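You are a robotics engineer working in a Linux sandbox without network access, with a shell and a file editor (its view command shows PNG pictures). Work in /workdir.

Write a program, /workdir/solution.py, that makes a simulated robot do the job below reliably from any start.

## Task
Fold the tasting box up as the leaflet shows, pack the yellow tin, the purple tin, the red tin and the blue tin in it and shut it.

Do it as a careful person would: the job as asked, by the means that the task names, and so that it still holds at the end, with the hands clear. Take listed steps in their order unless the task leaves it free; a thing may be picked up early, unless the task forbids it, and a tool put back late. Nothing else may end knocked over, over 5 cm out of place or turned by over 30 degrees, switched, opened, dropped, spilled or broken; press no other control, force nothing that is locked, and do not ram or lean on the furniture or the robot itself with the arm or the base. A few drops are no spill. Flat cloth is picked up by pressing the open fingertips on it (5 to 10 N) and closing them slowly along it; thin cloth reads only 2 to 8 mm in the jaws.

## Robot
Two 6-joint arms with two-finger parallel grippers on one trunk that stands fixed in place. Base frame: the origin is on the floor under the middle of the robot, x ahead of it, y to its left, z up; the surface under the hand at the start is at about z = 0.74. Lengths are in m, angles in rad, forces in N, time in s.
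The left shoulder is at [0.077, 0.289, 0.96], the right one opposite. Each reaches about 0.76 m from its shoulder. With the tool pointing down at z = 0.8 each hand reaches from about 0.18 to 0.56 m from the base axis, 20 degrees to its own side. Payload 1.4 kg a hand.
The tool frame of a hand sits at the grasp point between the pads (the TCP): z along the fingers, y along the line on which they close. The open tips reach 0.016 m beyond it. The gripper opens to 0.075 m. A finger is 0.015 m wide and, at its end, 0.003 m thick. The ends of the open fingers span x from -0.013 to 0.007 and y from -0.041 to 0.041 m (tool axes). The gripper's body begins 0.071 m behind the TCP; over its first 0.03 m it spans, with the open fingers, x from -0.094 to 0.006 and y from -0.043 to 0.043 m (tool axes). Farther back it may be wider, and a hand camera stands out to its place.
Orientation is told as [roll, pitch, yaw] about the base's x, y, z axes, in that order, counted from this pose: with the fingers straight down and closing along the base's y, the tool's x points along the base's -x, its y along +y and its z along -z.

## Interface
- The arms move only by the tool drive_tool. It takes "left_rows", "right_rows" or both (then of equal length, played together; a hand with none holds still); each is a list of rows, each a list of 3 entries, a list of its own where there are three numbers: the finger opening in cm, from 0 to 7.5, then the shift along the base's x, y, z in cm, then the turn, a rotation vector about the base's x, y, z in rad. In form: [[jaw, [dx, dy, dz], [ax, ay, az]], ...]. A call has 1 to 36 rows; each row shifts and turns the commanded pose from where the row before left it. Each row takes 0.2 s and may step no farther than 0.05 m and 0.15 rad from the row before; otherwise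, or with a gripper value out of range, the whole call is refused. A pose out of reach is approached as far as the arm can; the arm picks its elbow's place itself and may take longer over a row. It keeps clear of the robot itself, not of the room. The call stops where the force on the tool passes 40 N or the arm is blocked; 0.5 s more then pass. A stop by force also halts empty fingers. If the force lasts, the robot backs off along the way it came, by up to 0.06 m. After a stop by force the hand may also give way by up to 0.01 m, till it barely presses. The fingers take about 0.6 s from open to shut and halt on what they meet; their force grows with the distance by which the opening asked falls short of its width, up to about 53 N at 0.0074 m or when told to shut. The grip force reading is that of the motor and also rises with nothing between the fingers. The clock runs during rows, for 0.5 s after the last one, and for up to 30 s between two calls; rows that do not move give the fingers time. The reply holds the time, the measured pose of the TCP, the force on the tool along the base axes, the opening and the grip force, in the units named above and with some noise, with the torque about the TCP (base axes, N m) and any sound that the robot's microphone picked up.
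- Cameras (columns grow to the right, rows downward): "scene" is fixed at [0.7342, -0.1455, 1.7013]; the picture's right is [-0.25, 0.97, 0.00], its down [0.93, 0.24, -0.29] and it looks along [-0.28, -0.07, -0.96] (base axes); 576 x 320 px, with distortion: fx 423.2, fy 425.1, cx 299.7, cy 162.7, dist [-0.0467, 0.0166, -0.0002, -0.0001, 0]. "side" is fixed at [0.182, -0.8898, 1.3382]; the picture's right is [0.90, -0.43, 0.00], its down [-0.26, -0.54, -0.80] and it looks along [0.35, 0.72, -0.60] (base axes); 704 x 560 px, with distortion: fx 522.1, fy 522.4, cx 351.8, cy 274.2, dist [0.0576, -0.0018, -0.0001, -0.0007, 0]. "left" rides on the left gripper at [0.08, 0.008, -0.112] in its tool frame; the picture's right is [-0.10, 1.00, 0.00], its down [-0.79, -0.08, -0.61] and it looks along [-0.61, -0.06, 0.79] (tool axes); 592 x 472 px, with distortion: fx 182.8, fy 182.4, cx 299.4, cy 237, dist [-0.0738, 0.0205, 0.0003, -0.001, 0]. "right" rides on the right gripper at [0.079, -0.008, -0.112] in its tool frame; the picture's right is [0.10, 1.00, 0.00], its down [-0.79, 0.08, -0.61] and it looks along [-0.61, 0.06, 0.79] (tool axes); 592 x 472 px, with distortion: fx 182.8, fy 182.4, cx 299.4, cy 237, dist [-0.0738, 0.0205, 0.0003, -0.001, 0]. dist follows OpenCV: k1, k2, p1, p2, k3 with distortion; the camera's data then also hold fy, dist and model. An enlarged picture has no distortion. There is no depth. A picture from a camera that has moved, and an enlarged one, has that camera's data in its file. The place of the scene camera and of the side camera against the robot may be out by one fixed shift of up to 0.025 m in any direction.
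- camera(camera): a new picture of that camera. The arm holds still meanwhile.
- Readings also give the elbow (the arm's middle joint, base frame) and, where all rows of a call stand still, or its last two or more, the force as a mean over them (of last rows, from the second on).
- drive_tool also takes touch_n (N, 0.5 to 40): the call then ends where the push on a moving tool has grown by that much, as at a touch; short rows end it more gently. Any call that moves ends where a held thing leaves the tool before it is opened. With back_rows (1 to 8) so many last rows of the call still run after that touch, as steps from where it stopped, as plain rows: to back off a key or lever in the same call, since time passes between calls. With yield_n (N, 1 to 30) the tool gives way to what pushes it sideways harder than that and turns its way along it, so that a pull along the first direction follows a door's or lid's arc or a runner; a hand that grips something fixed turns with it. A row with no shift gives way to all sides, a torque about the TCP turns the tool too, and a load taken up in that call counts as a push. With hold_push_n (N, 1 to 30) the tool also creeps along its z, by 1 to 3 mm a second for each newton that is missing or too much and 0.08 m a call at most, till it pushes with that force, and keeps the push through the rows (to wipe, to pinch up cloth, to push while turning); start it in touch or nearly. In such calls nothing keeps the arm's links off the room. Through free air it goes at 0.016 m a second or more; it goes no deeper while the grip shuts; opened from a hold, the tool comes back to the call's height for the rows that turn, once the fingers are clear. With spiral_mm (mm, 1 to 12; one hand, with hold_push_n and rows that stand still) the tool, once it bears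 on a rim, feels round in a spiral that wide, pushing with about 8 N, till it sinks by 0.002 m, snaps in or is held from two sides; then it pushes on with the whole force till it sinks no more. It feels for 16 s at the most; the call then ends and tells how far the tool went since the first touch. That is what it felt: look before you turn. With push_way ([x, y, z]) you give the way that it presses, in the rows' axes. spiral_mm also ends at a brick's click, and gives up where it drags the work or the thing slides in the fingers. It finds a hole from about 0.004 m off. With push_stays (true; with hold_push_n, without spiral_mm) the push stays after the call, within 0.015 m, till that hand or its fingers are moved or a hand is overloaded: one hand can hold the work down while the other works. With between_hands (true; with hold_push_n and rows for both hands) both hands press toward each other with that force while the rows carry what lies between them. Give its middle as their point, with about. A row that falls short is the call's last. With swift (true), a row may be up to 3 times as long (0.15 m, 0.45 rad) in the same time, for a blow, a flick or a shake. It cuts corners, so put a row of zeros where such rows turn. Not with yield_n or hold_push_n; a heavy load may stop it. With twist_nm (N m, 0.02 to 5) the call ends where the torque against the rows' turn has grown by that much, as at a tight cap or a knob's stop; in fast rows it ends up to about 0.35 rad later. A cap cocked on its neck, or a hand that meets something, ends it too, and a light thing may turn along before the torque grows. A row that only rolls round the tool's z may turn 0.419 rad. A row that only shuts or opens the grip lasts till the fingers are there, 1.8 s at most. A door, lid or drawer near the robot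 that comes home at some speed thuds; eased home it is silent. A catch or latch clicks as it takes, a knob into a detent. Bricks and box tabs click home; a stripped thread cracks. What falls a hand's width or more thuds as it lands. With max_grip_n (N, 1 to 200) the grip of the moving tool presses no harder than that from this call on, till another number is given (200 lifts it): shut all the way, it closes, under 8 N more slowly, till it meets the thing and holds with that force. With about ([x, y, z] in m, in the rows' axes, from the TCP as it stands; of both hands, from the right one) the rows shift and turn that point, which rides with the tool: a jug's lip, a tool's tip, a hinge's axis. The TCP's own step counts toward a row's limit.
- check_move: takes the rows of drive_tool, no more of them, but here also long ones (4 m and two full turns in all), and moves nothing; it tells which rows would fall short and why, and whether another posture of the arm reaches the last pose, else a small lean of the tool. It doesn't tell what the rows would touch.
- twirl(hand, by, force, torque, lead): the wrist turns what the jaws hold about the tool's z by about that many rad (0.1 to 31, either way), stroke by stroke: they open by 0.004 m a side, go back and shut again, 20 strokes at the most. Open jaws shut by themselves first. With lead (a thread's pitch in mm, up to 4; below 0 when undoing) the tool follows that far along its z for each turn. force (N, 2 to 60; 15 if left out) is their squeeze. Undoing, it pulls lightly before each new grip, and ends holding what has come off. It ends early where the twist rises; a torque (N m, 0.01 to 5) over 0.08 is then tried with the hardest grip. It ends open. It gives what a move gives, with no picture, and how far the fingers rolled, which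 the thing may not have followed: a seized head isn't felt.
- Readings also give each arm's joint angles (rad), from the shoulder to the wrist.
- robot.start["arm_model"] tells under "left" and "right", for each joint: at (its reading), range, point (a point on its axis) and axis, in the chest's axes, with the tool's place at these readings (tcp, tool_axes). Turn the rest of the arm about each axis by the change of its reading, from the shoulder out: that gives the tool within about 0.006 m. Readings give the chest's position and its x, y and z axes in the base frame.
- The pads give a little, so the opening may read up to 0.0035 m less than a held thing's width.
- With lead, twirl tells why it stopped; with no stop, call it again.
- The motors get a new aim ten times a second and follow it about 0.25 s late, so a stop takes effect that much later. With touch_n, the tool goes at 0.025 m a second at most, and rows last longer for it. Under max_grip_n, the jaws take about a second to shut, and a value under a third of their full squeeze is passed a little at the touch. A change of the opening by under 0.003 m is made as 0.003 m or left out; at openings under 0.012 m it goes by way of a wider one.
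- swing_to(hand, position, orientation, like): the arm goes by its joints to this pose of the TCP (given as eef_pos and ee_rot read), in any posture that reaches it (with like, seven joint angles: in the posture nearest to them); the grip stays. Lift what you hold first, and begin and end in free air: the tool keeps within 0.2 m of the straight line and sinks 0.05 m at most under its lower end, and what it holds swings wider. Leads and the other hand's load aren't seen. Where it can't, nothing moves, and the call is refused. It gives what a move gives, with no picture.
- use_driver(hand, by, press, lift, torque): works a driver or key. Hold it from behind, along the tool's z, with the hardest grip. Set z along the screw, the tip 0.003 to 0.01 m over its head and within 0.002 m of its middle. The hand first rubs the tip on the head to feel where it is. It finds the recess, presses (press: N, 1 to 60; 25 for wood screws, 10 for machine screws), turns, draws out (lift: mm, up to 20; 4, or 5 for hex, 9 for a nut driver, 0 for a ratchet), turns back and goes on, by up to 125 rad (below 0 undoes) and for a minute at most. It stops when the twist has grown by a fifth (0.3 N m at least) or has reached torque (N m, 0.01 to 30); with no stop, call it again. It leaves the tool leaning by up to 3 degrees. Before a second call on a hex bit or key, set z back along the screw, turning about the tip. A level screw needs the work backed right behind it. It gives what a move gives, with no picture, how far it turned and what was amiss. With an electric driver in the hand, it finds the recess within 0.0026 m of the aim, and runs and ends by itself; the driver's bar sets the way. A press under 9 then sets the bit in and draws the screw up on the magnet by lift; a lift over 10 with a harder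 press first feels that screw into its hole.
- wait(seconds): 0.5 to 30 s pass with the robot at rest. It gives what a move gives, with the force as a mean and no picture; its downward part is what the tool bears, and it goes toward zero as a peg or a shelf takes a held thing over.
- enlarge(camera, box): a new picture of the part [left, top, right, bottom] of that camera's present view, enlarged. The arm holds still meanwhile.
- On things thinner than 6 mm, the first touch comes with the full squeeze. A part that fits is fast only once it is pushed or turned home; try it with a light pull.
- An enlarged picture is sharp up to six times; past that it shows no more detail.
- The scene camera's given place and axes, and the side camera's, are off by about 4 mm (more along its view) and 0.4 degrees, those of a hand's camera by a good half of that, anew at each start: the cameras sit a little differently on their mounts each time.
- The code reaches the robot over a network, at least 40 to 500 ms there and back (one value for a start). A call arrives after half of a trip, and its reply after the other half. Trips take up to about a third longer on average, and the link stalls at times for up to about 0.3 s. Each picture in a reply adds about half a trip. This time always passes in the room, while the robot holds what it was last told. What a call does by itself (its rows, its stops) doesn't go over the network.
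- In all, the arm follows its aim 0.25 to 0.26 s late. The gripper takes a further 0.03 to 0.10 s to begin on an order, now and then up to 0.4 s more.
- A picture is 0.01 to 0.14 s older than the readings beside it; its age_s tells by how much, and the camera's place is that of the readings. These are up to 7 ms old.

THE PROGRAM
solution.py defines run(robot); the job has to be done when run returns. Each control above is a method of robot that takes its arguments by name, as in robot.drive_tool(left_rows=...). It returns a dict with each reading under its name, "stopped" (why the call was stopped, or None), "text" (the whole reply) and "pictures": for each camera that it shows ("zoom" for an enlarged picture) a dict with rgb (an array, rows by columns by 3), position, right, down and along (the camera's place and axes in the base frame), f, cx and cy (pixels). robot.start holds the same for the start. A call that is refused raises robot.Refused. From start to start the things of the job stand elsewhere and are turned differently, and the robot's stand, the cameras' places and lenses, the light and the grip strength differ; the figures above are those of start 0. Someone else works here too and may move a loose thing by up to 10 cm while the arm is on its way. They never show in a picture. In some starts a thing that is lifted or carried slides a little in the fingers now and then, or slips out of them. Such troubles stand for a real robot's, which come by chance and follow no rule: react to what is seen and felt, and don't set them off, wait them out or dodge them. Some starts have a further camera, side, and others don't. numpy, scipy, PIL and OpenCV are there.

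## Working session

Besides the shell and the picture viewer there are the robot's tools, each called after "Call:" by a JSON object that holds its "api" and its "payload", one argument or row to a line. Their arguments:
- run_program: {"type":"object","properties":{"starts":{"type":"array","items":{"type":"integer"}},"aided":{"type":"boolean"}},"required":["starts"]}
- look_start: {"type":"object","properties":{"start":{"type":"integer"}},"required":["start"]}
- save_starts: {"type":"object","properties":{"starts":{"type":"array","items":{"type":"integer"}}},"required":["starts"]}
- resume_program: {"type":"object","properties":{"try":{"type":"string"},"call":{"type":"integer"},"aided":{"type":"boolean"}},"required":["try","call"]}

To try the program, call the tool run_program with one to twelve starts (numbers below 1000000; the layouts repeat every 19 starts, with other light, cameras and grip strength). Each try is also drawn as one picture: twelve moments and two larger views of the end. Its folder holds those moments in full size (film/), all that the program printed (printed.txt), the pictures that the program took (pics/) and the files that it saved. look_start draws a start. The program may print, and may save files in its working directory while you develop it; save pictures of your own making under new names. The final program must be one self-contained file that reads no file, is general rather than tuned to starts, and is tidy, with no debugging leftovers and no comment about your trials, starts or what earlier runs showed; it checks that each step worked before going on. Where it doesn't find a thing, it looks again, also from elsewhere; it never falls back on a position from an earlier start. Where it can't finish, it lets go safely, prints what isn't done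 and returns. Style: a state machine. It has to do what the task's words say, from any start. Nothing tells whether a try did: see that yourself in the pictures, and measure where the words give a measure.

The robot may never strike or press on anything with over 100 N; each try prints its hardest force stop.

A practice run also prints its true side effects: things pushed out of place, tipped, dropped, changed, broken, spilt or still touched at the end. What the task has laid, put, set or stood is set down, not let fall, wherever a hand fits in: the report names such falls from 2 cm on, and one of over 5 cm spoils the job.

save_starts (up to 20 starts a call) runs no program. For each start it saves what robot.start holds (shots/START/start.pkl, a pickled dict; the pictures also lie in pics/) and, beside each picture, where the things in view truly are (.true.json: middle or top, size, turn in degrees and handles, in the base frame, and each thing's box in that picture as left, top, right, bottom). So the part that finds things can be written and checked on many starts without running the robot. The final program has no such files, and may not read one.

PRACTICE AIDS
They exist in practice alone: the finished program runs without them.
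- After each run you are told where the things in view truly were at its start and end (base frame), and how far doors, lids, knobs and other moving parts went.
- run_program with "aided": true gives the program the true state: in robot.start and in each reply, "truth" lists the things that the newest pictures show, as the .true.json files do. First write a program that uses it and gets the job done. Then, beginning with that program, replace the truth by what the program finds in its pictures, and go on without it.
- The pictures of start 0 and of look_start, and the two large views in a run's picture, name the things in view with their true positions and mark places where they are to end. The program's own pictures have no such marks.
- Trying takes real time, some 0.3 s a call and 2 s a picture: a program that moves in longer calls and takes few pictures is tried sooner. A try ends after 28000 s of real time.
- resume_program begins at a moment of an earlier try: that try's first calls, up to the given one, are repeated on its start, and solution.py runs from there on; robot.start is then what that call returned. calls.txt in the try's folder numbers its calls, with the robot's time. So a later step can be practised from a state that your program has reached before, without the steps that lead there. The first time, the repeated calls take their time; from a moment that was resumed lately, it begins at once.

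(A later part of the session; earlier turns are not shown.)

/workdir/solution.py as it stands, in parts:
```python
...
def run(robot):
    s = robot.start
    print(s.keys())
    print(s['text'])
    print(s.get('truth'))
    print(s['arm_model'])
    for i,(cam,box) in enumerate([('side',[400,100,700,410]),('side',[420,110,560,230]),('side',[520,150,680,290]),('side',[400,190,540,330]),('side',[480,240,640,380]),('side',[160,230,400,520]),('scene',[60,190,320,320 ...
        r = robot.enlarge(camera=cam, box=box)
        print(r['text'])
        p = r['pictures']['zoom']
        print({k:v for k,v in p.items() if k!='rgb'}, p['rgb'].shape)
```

View /workdir/runs/002_start0/pics/001_zoom.png

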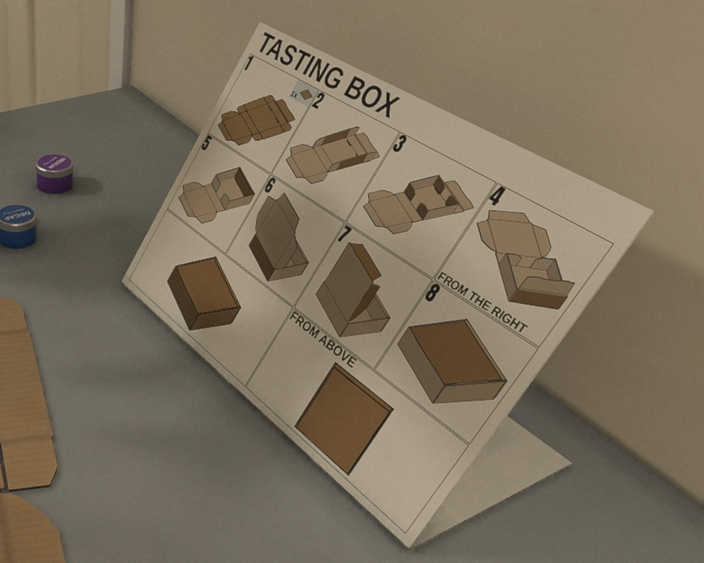

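View /workdir/runs/002_start0/pics/002_zoom.png

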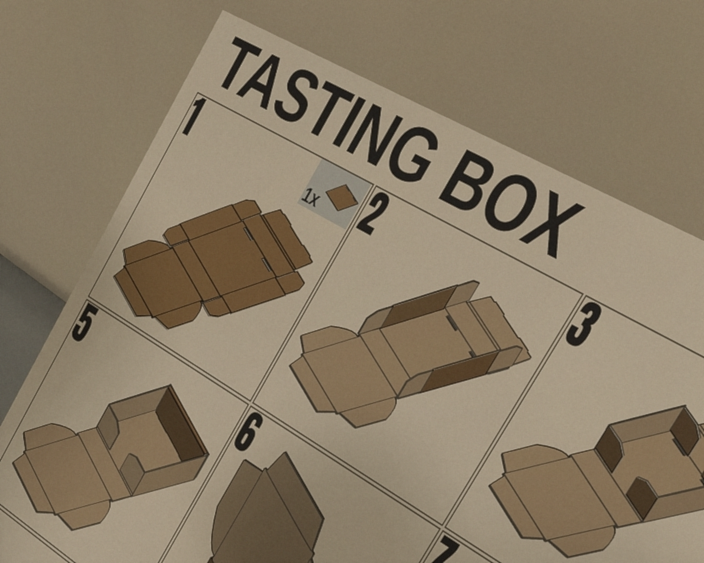

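View /workdir/runs/002_start0/pics/003_zoom.png

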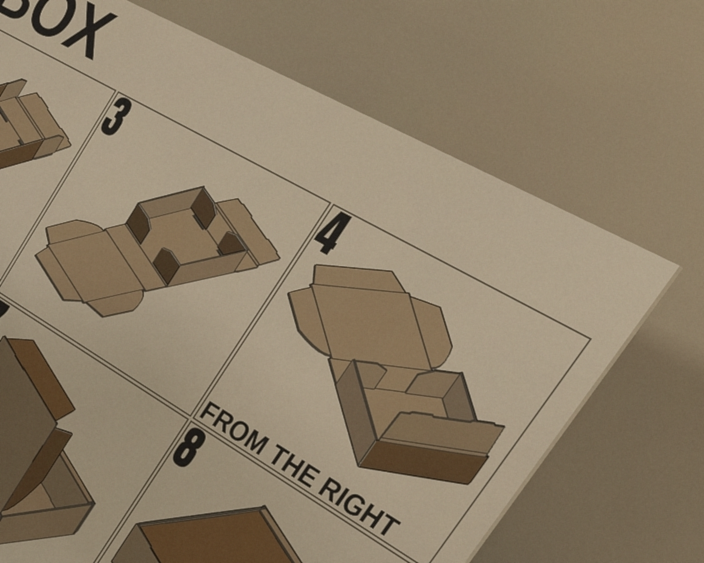

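View /workdir/runs/002_start0/pics/004_zoom.png

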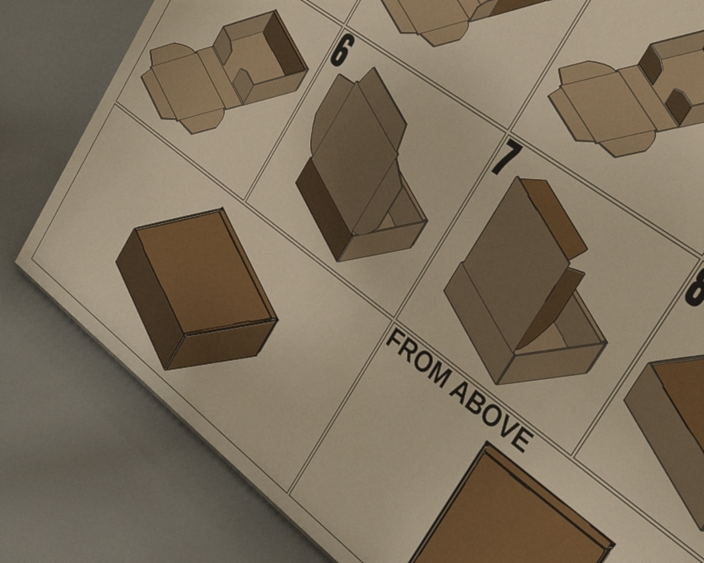

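View /workdir/runs/002_start0/pics/005_zoom.png

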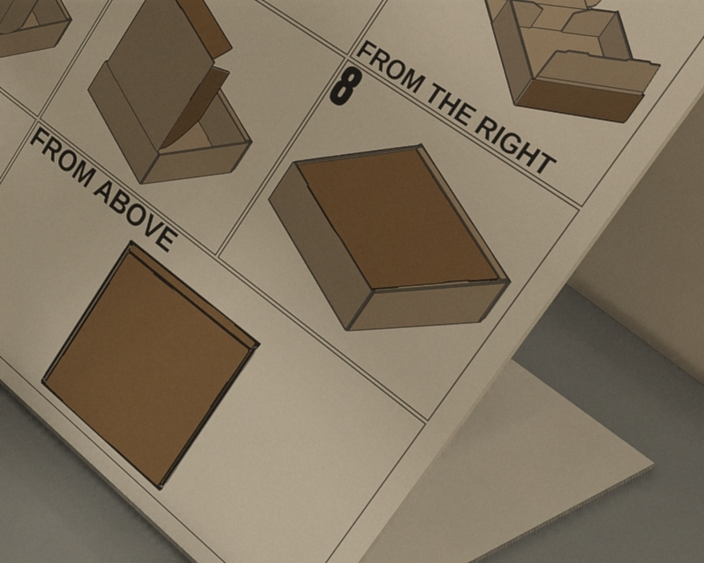

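View /workdir/runs/002_start0/pics/006_zoom.png

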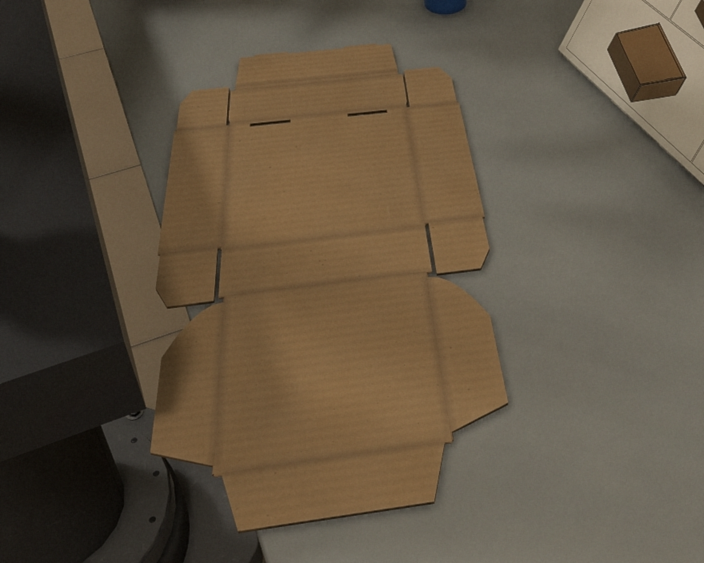

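```bash
cd /workdir; mkdir -p dev; cat > dev/ov.py <<'EOF'
import pickle, json, numpy as np, cv2, glob
ims=[]
for s in range(19):
    d=pickle.load(open(f'shots/{s}/start.pkl','rb'))
    th={}
    for f in glob.glob(f'shots/{s}/pics/*.true.json'):
        for t in json.load(open(f))['things']:
            th[(t['name'],tuple(t.get('centre',t.get('top'))))]=t
    print(s, list(d['pictures'].keys()), 'L',d['left_eef_pos'],'R',d['right_eef_pos'], 'chest',d['chest position'], d['pictures']['scene']['rgb'].shape, d['pictures']['scene']['position'], d['pictures']['scene']['f'])
    for k,t in th.items():
        if t['name'] in('tasting box','tin','tasting box inside') or not t['name'].startswith('tasting box'):
            print('    ',t['name'],k[1],t.get('size'),t.get('yaw'),t.get('foot_top_z'))
    im=cv2.resize(d['pictures']['scene']['rgb'][:,:,::-1],(576,320)); cv2.putText(im,str(s),(5,25),0,0.9,(0,255,255),2)
    ims.append(im)
ims.append(ims[0]*0);ims.append(ims[0]*0)
cv2.imwrite('dev/ov1.png',np.vstack([np.hstack(ims[i*3:i*3+3]) for i in range(4)]))
cv2.imwrite('dev/ov2.png',np.vstack([np.hstack(ims[i*3:i*3+3]) for i in range(4,7)]))
EOF
python3 dev/ov.py
```

```text
0 ['scene', 'right', 'left', 'side'] L [0.3207, 0.0939, 0.9518] R [0.3079, -0.1306, 0.9519] chest [0.0, -0.0001, 0.96] (320, 576, 3) [ 0.7342 -0.1455  1.7013] 423.2
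     tasting box (0.345, -0.209, 0.741) [0.163, 0.163, 0.003] 164.0 [0.74, 0.743]
     tin (0.377, 0.12, 0.756) [0.048, 0.048, 0.033] 32.0 [0.74, 0.773]
     tasting box inside (0.344, -0.211, 0.743) [0.136, 0.126] 164.0 None
     tin (0.649, 0.095, 0.756) [0.048, 0.048, 0.033] -152.0 [0.74, 0.773]
     tin (0.29, 0.169, 0.756) [0.048, 0.048, 0.033] -21.0 [0.74, 0.773]
     tin (0.554, -0.001, 0.756) [0.048, 0.048, 0.033] -179.0 [0.74, 0.773]
1 ['scene', 'right', 'left', 'side'] L [0.2741, 0.4458, 1.0061] R [0.3485, -0.1862, 0.951] chest [0.0002, -0.0001, 0.96] (320, 576, 3) [ 0.5018 -0.0866  1.8485] 323.6
     tasting box (0.32, -0.215, 0.741) [0.163, 0.163, 0.003] 174.0 [0.74, 0.743]
     tin (0.437, 0.036, 0.756) [0.048, 0.048, 0.033] 125.0 [0.74, 0.773]
     tasting box inside (0.32, -0.217, 0.743) [0.136, 0.126] 174.0 None
     tin (0.279, 0.09, 0.756) [0.048, 0.048, 0.033] 108.0 [0.74, 0.773]
     tin (0.319, 0.164, 0.756) [0.048, 0.048, 0.033] -100.0 [0.74, 0.773]
     tin (0.484, 0.142, 0.756) [0.048, 0.048, 0.033] -179.0 [0.74, 0.773]
2 ['scene', 'right', 'left', 'side'] L [0.3568, 0.2966, 0.951] R [0.2618, -0.0752, 0.9814] chest [-0.0, 0.0001, 0.9602] (320, 576, 3) [ 0.4365 -0.2164  1.757 ] 241.4
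     tasting box (0.26, -0.112, 0.741) [0.163, 0.163, 0.003] 168.0 [0.74, 0.743]
     tin (0.197, 0.199, 0.756) [0.048, 0.048, 0.033] 34.0 [0.74, 0.773]
     tasting box inside (0.259, -0.114, 0.743) [0.136, 0.126] 168.0 None
     tin (0.385, 0.149, 0.756) [0.048, 0.048, 0.033] 64.0 [0.74, 0.773]
     tin (0.493, 0.134, 0.756) [0.048, 0.048, 0.033] -61.0 [0.74, 0.773]
     tin (0.192, 0.298, 0.756) [0.048, 0.048, 0.033] -169.0 [0.74, 0.773]
3 ['scene', 'right', 'left', 'side'] L [0.3175, 0.2321, 0.9761] R [0.2617, -0.0745, 0.9911] chest [-0.0001, 0.0, 0.9599] (320, 576, 3) [ 0.2938 -0.5293  2.0902] 425.2
     tasting box (0.309, -0.119, 0.741) [0.163, 0.163, 0.003] -153.0 [0.74, 0.743]
     tin (0.437, 0.159, 0.756) [0.048, 0.048, 0.033] -172.0 [0.74, 0.773]
     tasting box inside (0.31, -0.121, 0.743) [0.136, 0.126] -153.0 None
     tin (0.352, 0.241, 0.756) [0.048, 0.048, 0.033] -99.0 [0.74, 0.773]
     tin (0.224, 0.164, 0.756) [0.048, 0.048, 0.033] -91.0 [0.74, 0.773]
     tin (0.228, 0.276, 0.756) [0.048, 0.048, 0.033] -106.0 [0.74, 0.773]
4 ['scene', 'right', 'left', 'side'] L [0.2936, 0.2591, 0.9854] R [0.3254, -0.0796, 0.9522] chest [0.0001, 0.0, 0.96] (320, 576, 3) [0.5611 0.0693 1.7433] 425.2
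     tasting box (0.387, -0.037, 0.741) [0.163, 0.163, 0.003] -159.0 [0.74, 0.743]
     tin (0.363, 0.294, 0.756) [0.048, 0.048, 0.033] 99.0 [0.74, 0.773]
     tasting box inside (0.388, -0.039, 0.743) [0.136, 0.126] -159.0 None
     tin (0.378, 0.217, 0.756) [0.048, 0.048, 0.033] -96.0 [0.74, 0.773]
     tin (0.57, 0.097, 0.756) [0.048, 0.048, 0.033] -7.0 [0.74, 0.773]
     tin (0.475, 0.171, 0.756) [0.048, 0.048, 0.033] -107.0 [0.74, 0.773]
5 ['scene', 'right', 'left', 'side'] L [0.3736, 0.2451, 0.9522] R [0.2661, -0.0599, 1.0115] chest [0.0, -0.0, 0.9601] (320, 576, 3) [ 0.4193 -0.1325  2.1499] 415.7
     tasting box (0.287, -0.148, 0.741) [0.163, 0.163, 0.003] -161.0 [0.74, 0.743]
     tin (0.266, 0.261, 0.756) [0.048, 0.048, 0.033] 94.0 [0.74, 0.773]
     tasting box inside (0.287, -0.15, 0.743) [0.136, 0.126] -161.0 None
     tin (0.338, 0.161, 0.756) [0.048, 0.048, 0.033] -172.0 [0.74, 0.773]
     tin (0.351, 0.291, 0.756) [0.048, 0.048, 0.033] -144.0 [0.74, 0.773]
     tin (0.393, 0.063, 0.756) [0.048, 0.048, 0.033] 39.0 [0.74, 0.773]
6 ['scene', 'right', 'left', 'side'] L [0.3062, 0.134, 1.0066] R [0.3174, -0.1022, 0.9518] chest [0.0, 0.0001, 0.96] (320, 576, 3) [ 0.1007 -0.4402  2.0447] 425.2
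     tasting box (0.491, -0.192, 0.741) [0.163, 0.163, 0.003] 174.0 [0.74, 0.743]
     tin (0.417, 0.178, 0.756) [0.048, 0.048, 0.033] -164.0 [0.74, 0.773]
     tasting box inside (0.491, -0.194, 0.743) [0.136, 0.126] 174.0 None
     tin (0.601, 0.094, 0.756) [0.048, 0.048, 0.033] -10.0 [0.74, 0.773]
     tin (0.538, 0.246, 0.756) [0.048, 0.048, 0.033] -106.0 [0.74, 0.773]
     tin (0.446, 0.102, 0.756) [0.048, 0.048, 0.033] -104.0 [0.74, 0.773]
7 ['scene', 'right', 'left', 'side'] L [0.2094, 0.5133, 0.9795] R [0.2688, -0.0416, 0.9518] chest [-0.0001, -0.0, 0.9601] (320, 576, 3) [0.629  0.0647 1.8113] 425.2
     tasting box (0.398, -0.071, 0.741) [0.163, 0.163, 0.003] 160.0 [0.74, 0.743]
     tin (0.63, 0.222, 0.756) [0.048, 0.048, 0.033] 114.0 [0.74, 0.773]
     tasting box inside (0.397, -0.072, 0.743) [0.136, 0.126] 160.0 None
     tin (0.432, 0.213, 0.756) [0.048, 0.048, 0.033] -101.0 [0.74, 0.773]
     tin (0.398, 0.382, 0.756) [0.048, 0.048, 0.033] 32.0 [0.74, 0.773]
     tin (0.54, 0.317, 0.756) [0.048, 0.048, 0.033] -172.0 [0.74, 0.773]
8 ['scene', 'right', 'left', 'side'] L [0.3549, 0.172, 0.9516] R [0.3154, -0.1088, 0.9517] chest [0.0001, -0.0, 0.96] (320, 576, 3) [ 0.108  -0.5131  2.053 ] 425.2
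     tasting box (0.496, -0.223, 0.741) [0.163, 0.163, 0.003] 164.0 [0.74, 0.743]
     tin (0.383, 0.092, 0.756) [0.048, 0.048, 0.033] -69.0 [0.74, 0.773]
     tasting box inside (0.496, -0.224, 0.743) [0.136, 0.126] 164.0 None
     tin (0.372, 0.196, 0.756) [0.048, 0.048, 0.033] -14.0 [0.74, 0.773]
     tin (0.468, 0.054, 0.756) [0.048, 0.048, 0.033] -77.0 [0.74, 0.773]
     tin (0.576, 0.051, 0.756) [0.048, 0.048, 0.033] 11.0 [0.74, 0.773]
9 ['scene', 'right', 'left', 'side'] L [0.2684, 0.0487, 0.9522] R [0.3256, -0.2246, 0.9821] chest [-0.0, -0.0001, 0.9599] (320, 576, 3) [ 0.56   -0.318   1.7114] 264.4
     tasting box (0.397, -0.226, 0.741) [0.163, 0.163, 0.003] -172.0 [0.74, 0.743]
     tin (0.258, 0.032, 0.756) [0.048, 0.048, 0.033] -129.0 [0.74, 0.773]
     tasting box inside (0.397, -0.228, 0.743) [0.136, 0.126] -172.0 None
     tin (0.343, 0.039, 0.756) [0.048, 0.048, 0.033] 63.0 [0.74, 0.773]
     tin (0.519, 0.003, 0.756) [0.048, 0.048, 0.033] -89.0 [0.74, 0.773]
     tin (0.436, 0.039, 0.756) [0.048, 0.048, 0.033] -77.0 [0.74, 0.773]
10 ['scene', 'right', 'left', 'side'] L [0.3254, 0.0789, 0.9517] R [0.3573, -0.1692, 0.9512] chest [-0.0, 0.0002, 0.9601] (320, 576, 3) [ 0.0295 -0.377   2.0763] 425.2
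     tasting box (0.327, -0.184, 0.741) [0.163, 0.163, 0.003] -177.0 [0.74, 0.743]
     tin (0.552, -0.017, 0.756) [0.048, 0.048, 0.033] 121.0 [0.74, 0.773]
     tasting box inside (0.327, -0.186, 0.743) [0.136, 0.126] -177.0 None
     tin (0.399, 0.101, 0.756) [0.048, 0.048, 0.033] 126.0 [0.74, 0.773]
     tin (0.483, 0.221, 0.756) [0.048, 0.048, 0.033] 147.0 [0.74, 0.773]
     tin (0.438, 0.015, 0.756) [0.048, 0.048, 0.033] -96.0 [0.74, 0.773]
11 ['scene', 'right', 'left', 'side'] L [0.2614, 0.2942, 1.0166] R [0.2722, 0.005, 0.9519] chest [-0.0, -0.0, 0.96] (320, 576, 3) [ 0.6039 -0.1442  1.7446] 278.0
     tasting box (0.383, 0.035, 0.741) [0.163, 0.163, 0.003] -145.0 [0.74, 0.743]
     tin (0.298, 0.361, 0.756) [0.048, 0.048, 0.033] 149.0 [0.74, 0.773]
     tasting box inside (0.384, 0.034, 0.743) [0.136, 0.126] -145.0 None
     tin (0.373, 0.318, 0.756) [0.048, 0.048, 0.033] -4.0 [0.74, 0.773]
     tin (0.58, 0.211, 0.756) [0.048, 0.048, 0.033] 4.0 [0.74, 0.773]
     tin (0.441, 0.394, 0.756) [0.048, 0.048, 0.033] -117.0 [0.74, 0.773]
12 ['scene', 'right', 'left', 'side'] L [0.3598, 0.3749, 0.951] R [0.2723, 0.002, 0.9519] chest [-0.0, -0.0001, 0.96] (320, 576, 3) [ 0.2453 -0.1749  1.7467] 284.9
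     tasting box (0.383, -0.058, 0.741) [0.163, 0.163, 0.003] 157.0 [0.74, 0.743]
     tin (0.345, 0.318, 0.756) [0.048, 0.048, 0.033] -159.0 [0.74, 0.773]
     tasting box inside (0.383, -0.06, 0.743) [0.136, 0.126] 157.0 None
     tin (0.384, 0.212, 0.756) [0.048, 0.048, 0.033] 2.0 [0.74, 0.773]
     tin (0.61, 0.313, 0.756) [0.048, 0.048, 0.033] -79.0 [0.74, 0.773]
     tin (0.518, 0.345, 0.756) [0.048, 0.048, 0.033] -120.0 [0.74, 0.773]
13 ['scene', 'right', 'left', 'side'] L [0.2832, 0.2753, 1.0071] R [0.2739, -0.0212, 0.9509] chest [-0.0001, -0.0002, 0.9601] (320, 576, 3) [ 0.0123 -0.6696  1.4457] 318.8
     tasting box (0.296, -0.124, 0.741) [0.163, 0.163, 0.003] -177.0 [0.74, 0.743]
     tin (0.479, 0.151, 0.756) [0.048, 0.048, 0.033] 44.0 [0.74, 0.773]
     tasting box inside (0.296, -0.125, 0.743) [0.136, 0.126] -177.0 None
     tin (0.467, 0.27, 0.756) [0.048, 0.048, 0.033] -44.0 [0.74, 0.773]
     tin (0.359, 0.287, 0.756) [0.048, 0.048, 0.033] -19.0 [0.74, 0.773]
     tin (0.302, 0.142, 0.756) [0.048, 0.048, 0.033] -169.0 [0.74, 0.773]
14 ['scene', 'right', 'left', 'side'] L [0.2732, 0.1938, 1.0263] R [0.2679, -0.0587, 0.981] chest [0.0, 0.0001, 0.9601] (320, 576, 3) [ 0.6951 -0.1652  2.0713] 425.2
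     tasting box (0.311, -0.061, 0.741) [0.163, 0.163, 0.003] 169.0 [0.74, 0.743]
     tin (0.237, 0.182, 0.756) [0.048, 0.048, 0.033] 109.0 [0.74, 0.773]
     tasting box inside (0.311, -0.063, 0.743) [0.136, 0.126] 169.0 None
     tin (0.337, 0.193, 0.756) [0.048, 0.048, 0.033] 121.0 [0.74, 0.773]
     tin (0.447, 0.299, 0.756) [0.048, 0.048, 0.033] 118.0 [0.74, 0.773]
     tin (0.488, 0.197, 0.756) [0.048, 0.048, 0.033] 111.0 [0.74, 0.773]
15 ['scene', 'right', 'left', 'side'] L [0.3163, 0.1129, 0.9513] R [0.2952, -0.1558, 1.0123] chest [-0.0001, 0.0001, 0.96] (320, 576, 3) [ 0.5093 -0.2486  2.1161] 425.2
     tasting box (0.317, -0.237, 0.741) [0.163, 0.163, 0.003] 170.0 [0.74, 0.743]
     tin (0.324, 0.054, 0.756) [0.048, 0.048, 0.033] -176.0 [0.74, 0.773]
     tasting box inside (0.317, -0.239, 0.743) [0.136, 0.126] 170.0 None
     tin (0.405, 0.106, 0.756) [0.048, 0.048, 0.033] -78.0 [0.74, 0.773]
     tin (0.423, 0.217, 0.756) [0.048, 0.048, 0.033] 167.0 [0.74, 0.773]
     tin (0.442, -0.003, 0.756) [0.048, 0.048, 0.033] 29.0 [0.74, 0.773]
16 ['scene', 'right', 'left', 'side'] L [0.2539, 0.3032, 1.0219] R [0.3112, -0.3665, 0.9706] chest [0.0002, 0.0002, 0.9601] (320, 576, 3) [ 0.081  -0.1766  1.7289] 425.2
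     tasting box (0.265, 0.007, 0.741) [0.163, 0.163, 0.003] -165.0 [0.74, 0.743]
     tin (0.43, 0.084, 0.756) [0.048, 0.048, 0.033] -1.0 [0.74, 0.773]
     tasting box inside (0.266, 0.006, 0.743) [0.136, 0.126] -165.0 None
     tin (0.203, 0.244, 0.756) [0.048, 0.048, 0.033] -67.0 [0.74, 0.773]
     tin (0.445, 0.335, 0.756) [0.048, 0.048, 0.033] 142.0 [0.74, 0.773]
     tin (0.411, 0.244, 0.756) [0.048, 0.048, 0.033] -55.0 [0.74, 0.773]
17 ['scene', 'right', 'left', 'side'] L [0.3024, 0.147, 0.9942] R [0.3014, -0.1428, 1.0089] chest [-0.0001, 0.0001, 0.96] (320, 576, 3) [ 0.2842 -0.2645  1.7484] 315.7
     tasting box (0.492, -0.183, 0.741) [0.163, 0.163, 0.003] 142.0 [0.74, 0.743]
     tin (0.415, 0.279, 0.756) [0.048, 0.048, 0.033] -156.0 [0.74, 0.773]
     tasting box inside (0.491, -0.185, 0.743) [0.136, 0.126] 142.0 None
     tin (0.391, 0.051, 0.756) [0.048, 0.048, 0.033] 122.0 [0.74, 0.773]
     tin (0.49, 0.13, 0.756) [0.048, 0.048, 0.033] 127.0 [0.74, 0.773]
     tin (0.596, 0.098, 0.756) [0.048, 0.048, 0.033] 50.0 [0.74, 0.773]
18 ['scene', 'right', 'left', 'side'] L [0.2961, 0.2612, 0.9514] R [0.2728, 0.0027, 0.9511] chest [-0.0, -0.0, 0.9599] (320, 576, 3) [ 0.6484 -0.2282  1.7777] 348.6
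     tasting box (0.367, -0.15, 0.741) [0.163, 0.163, 0.003] 175.0 [0.74, 0.743]
     tin (0.39, 0.38, 0.756) [0.048, 0.048, 0.033] -97.0 [0.74, 0.773]
     tasting box inside (0.367, -0.152, 0.743) [0.136, 0.126] 175.0 None
     tin (0.552, 0.267, 0.756) [0.048, 0.048, 0.033] -150.0 [0.74, 0.773]
     tin (0.274, 0.299, 0.756) [0.048, 0.048, 0.033] 157.0 [0.74, 0.773]
     tin (0.374, 0.106, 0.756) [0.048, 0.048, 0.033] 144.0 [0.74, 0.773]
     box leaflet (0.617, -0.119, 0.873) [0.42, 0.193, 0.265] -99.0 [0.74, 1.005]
```

View /workdir/dev/ov1.png

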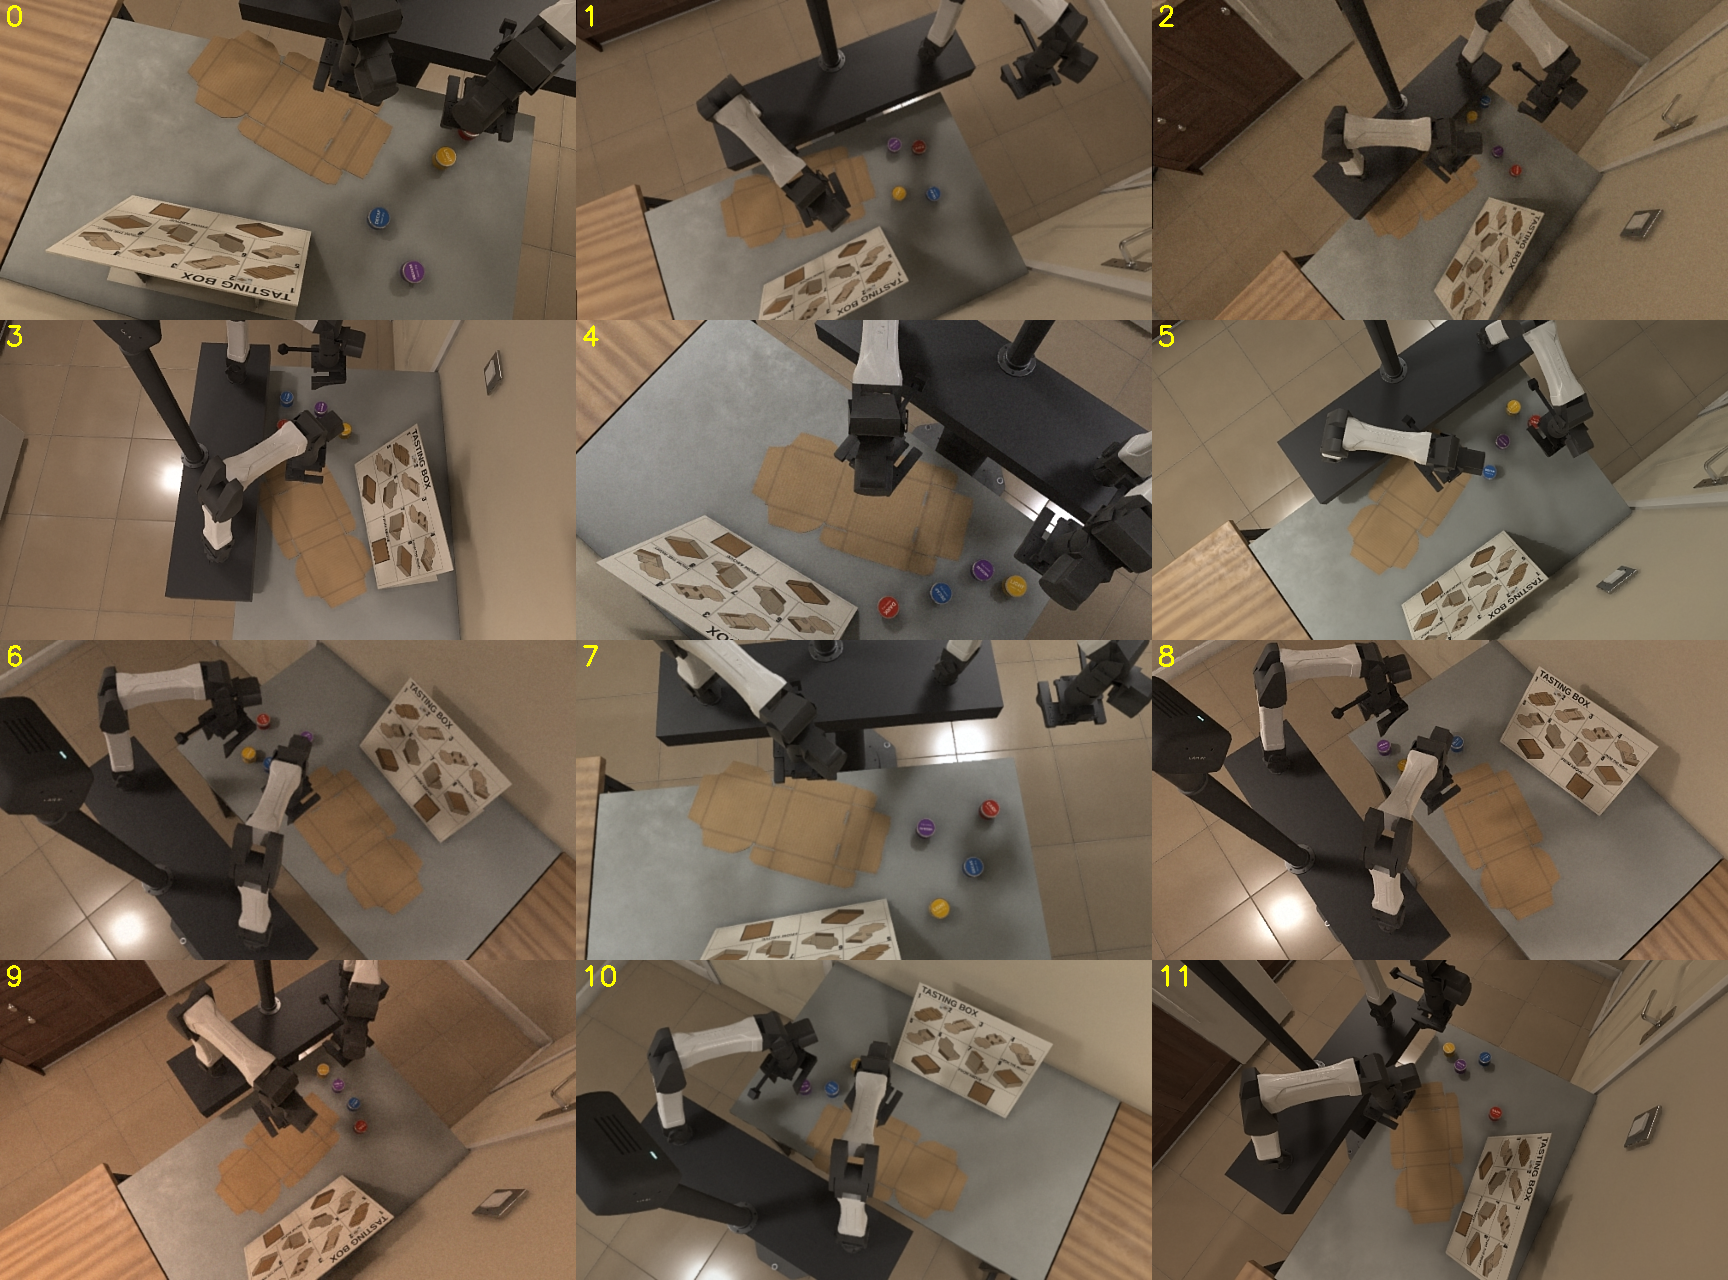

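View /workdir/dev/ov2.png

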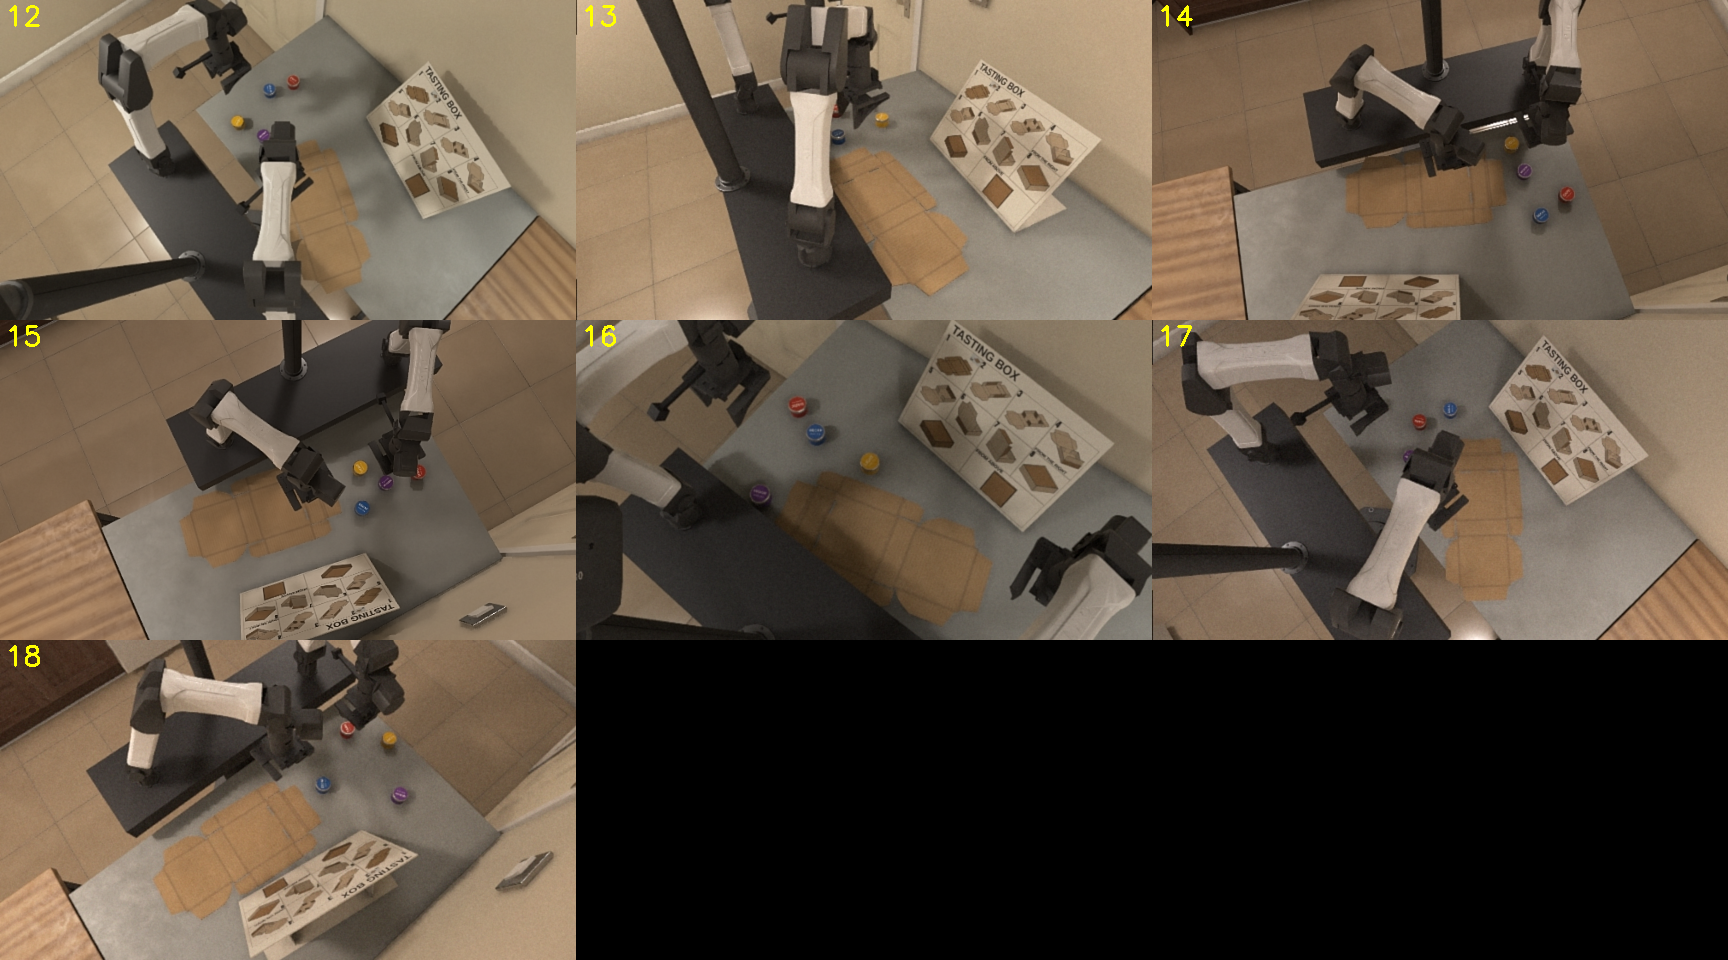

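```bash
cd /workdir; cat > dev/ov2.py <<'EOF'
import pickle, json, numpy as np, cv2, glob
ims=[]
for s in range(19):
    d=pickle.load(open(f'shots/{s}/start.pkl','rb'))
    p=d['pictures']['side']
    print(s,p['rgb'].shape,p['position'],p['along'],p['f'])
    im=cv2.resize(p['rgb'][:,:,::-1],(440,350),interpolation=cv2.INTER_AREA); cv2.putText(im,str(s),(5,25),0,0.9,(0,255,255),2)
    ims.append(im)
ims.append(ims[0]*0)
cv2.imwrite('dev/ov3.png',np.vstack([np.hstack(ims[i*4:i*4+4]) for i in range(5)]))
EOF
python3 dev/ov2.py
```

```text
0 (560, 704, 3) [ 0.182  -0.8898  1.3382] [ 0.3484  0.7212 -0.5987] 522.1
1 (560, 704, 3) [-0.0091 -0.8246  1.4011] [ 0.3259  0.6592 -0.6776] 670.9
2 (560, 704, 3) [ 0.2041 -0.7396  1.4704] [ 0.1069  0.6815 -0.7239] 576.5
3 (560, 704, 3) [-0.1056 -1.1134  1.5206] [ 0.3485  0.7723 -0.5312] 752.5
4 (560, 704, 3) [ 0.1318 -0.6359  1.4428] [ 0.3875  0.5817 -0.7151] 752.5
5 (560, 704, 3) [ 0.1211 -0.7696  1.4453] [ 0.2416  0.6958 -0.6764] 643.9
6 (560, 704, 3) [0.6087 0.3902 1.5978] [-0.23   -0.4395 -0.8683] 588.5
7 (560, 704, 3) [-0.1518 -0.962   2.1241] [ 0.3146  0.567  -0.7613] 752.5
8 (560, 704, 3) [-0.073  -1.4404  1.8   ] [ 0.3071  0.754  -0.5807] 752.5
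9 (560, 704, 3) [ 0.2348 -0.8643  1.4486] [ 0.206   0.6795 -0.7041] 685.2
10 (560, 704, 3) [ 0.0971 -1.0247  1.7198] [ 0.2345  0.6368 -0.7345] 752.5
11 (560, 704, 3) [ 0.2897 -0.6171  1.4581] [ 0.1667  0.7414 -0.65  ] 629.2
12 (560, 704, 3) [ 0.4501 -0.7514  1.332 ] [-0.0293  0.8119 -0.5831] 546.6
13 (560, 704, 3) [ 0.6568 -0.464   1.5872] [-0.3371  0.4397 -0.8325] 522.8
14 (560, 704, 3) [0.2922 0.7105 1.3253] [ 0.0166 -0.8073 -0.59  ] 654.8
15 (560, 704, 3) [ 0.0267 -0.8502  1.3632] [ 0.4097  0.6743 -0.6144] 557.8
16 (560, 704, 3) [0.6637 0.3912 1.5543] [-0.3406 -0.4226 -0.8399] 616.7
17 (560, 704, 3) [ 0.1512 -0.7853  1.3434] [ 0.3771  0.7014 -0.6049] 556.9
18 (560, 704, 3) [-0.3851 -1.189   1.8876] [ 0.4393  0.662  -0.6073] 752.5
```

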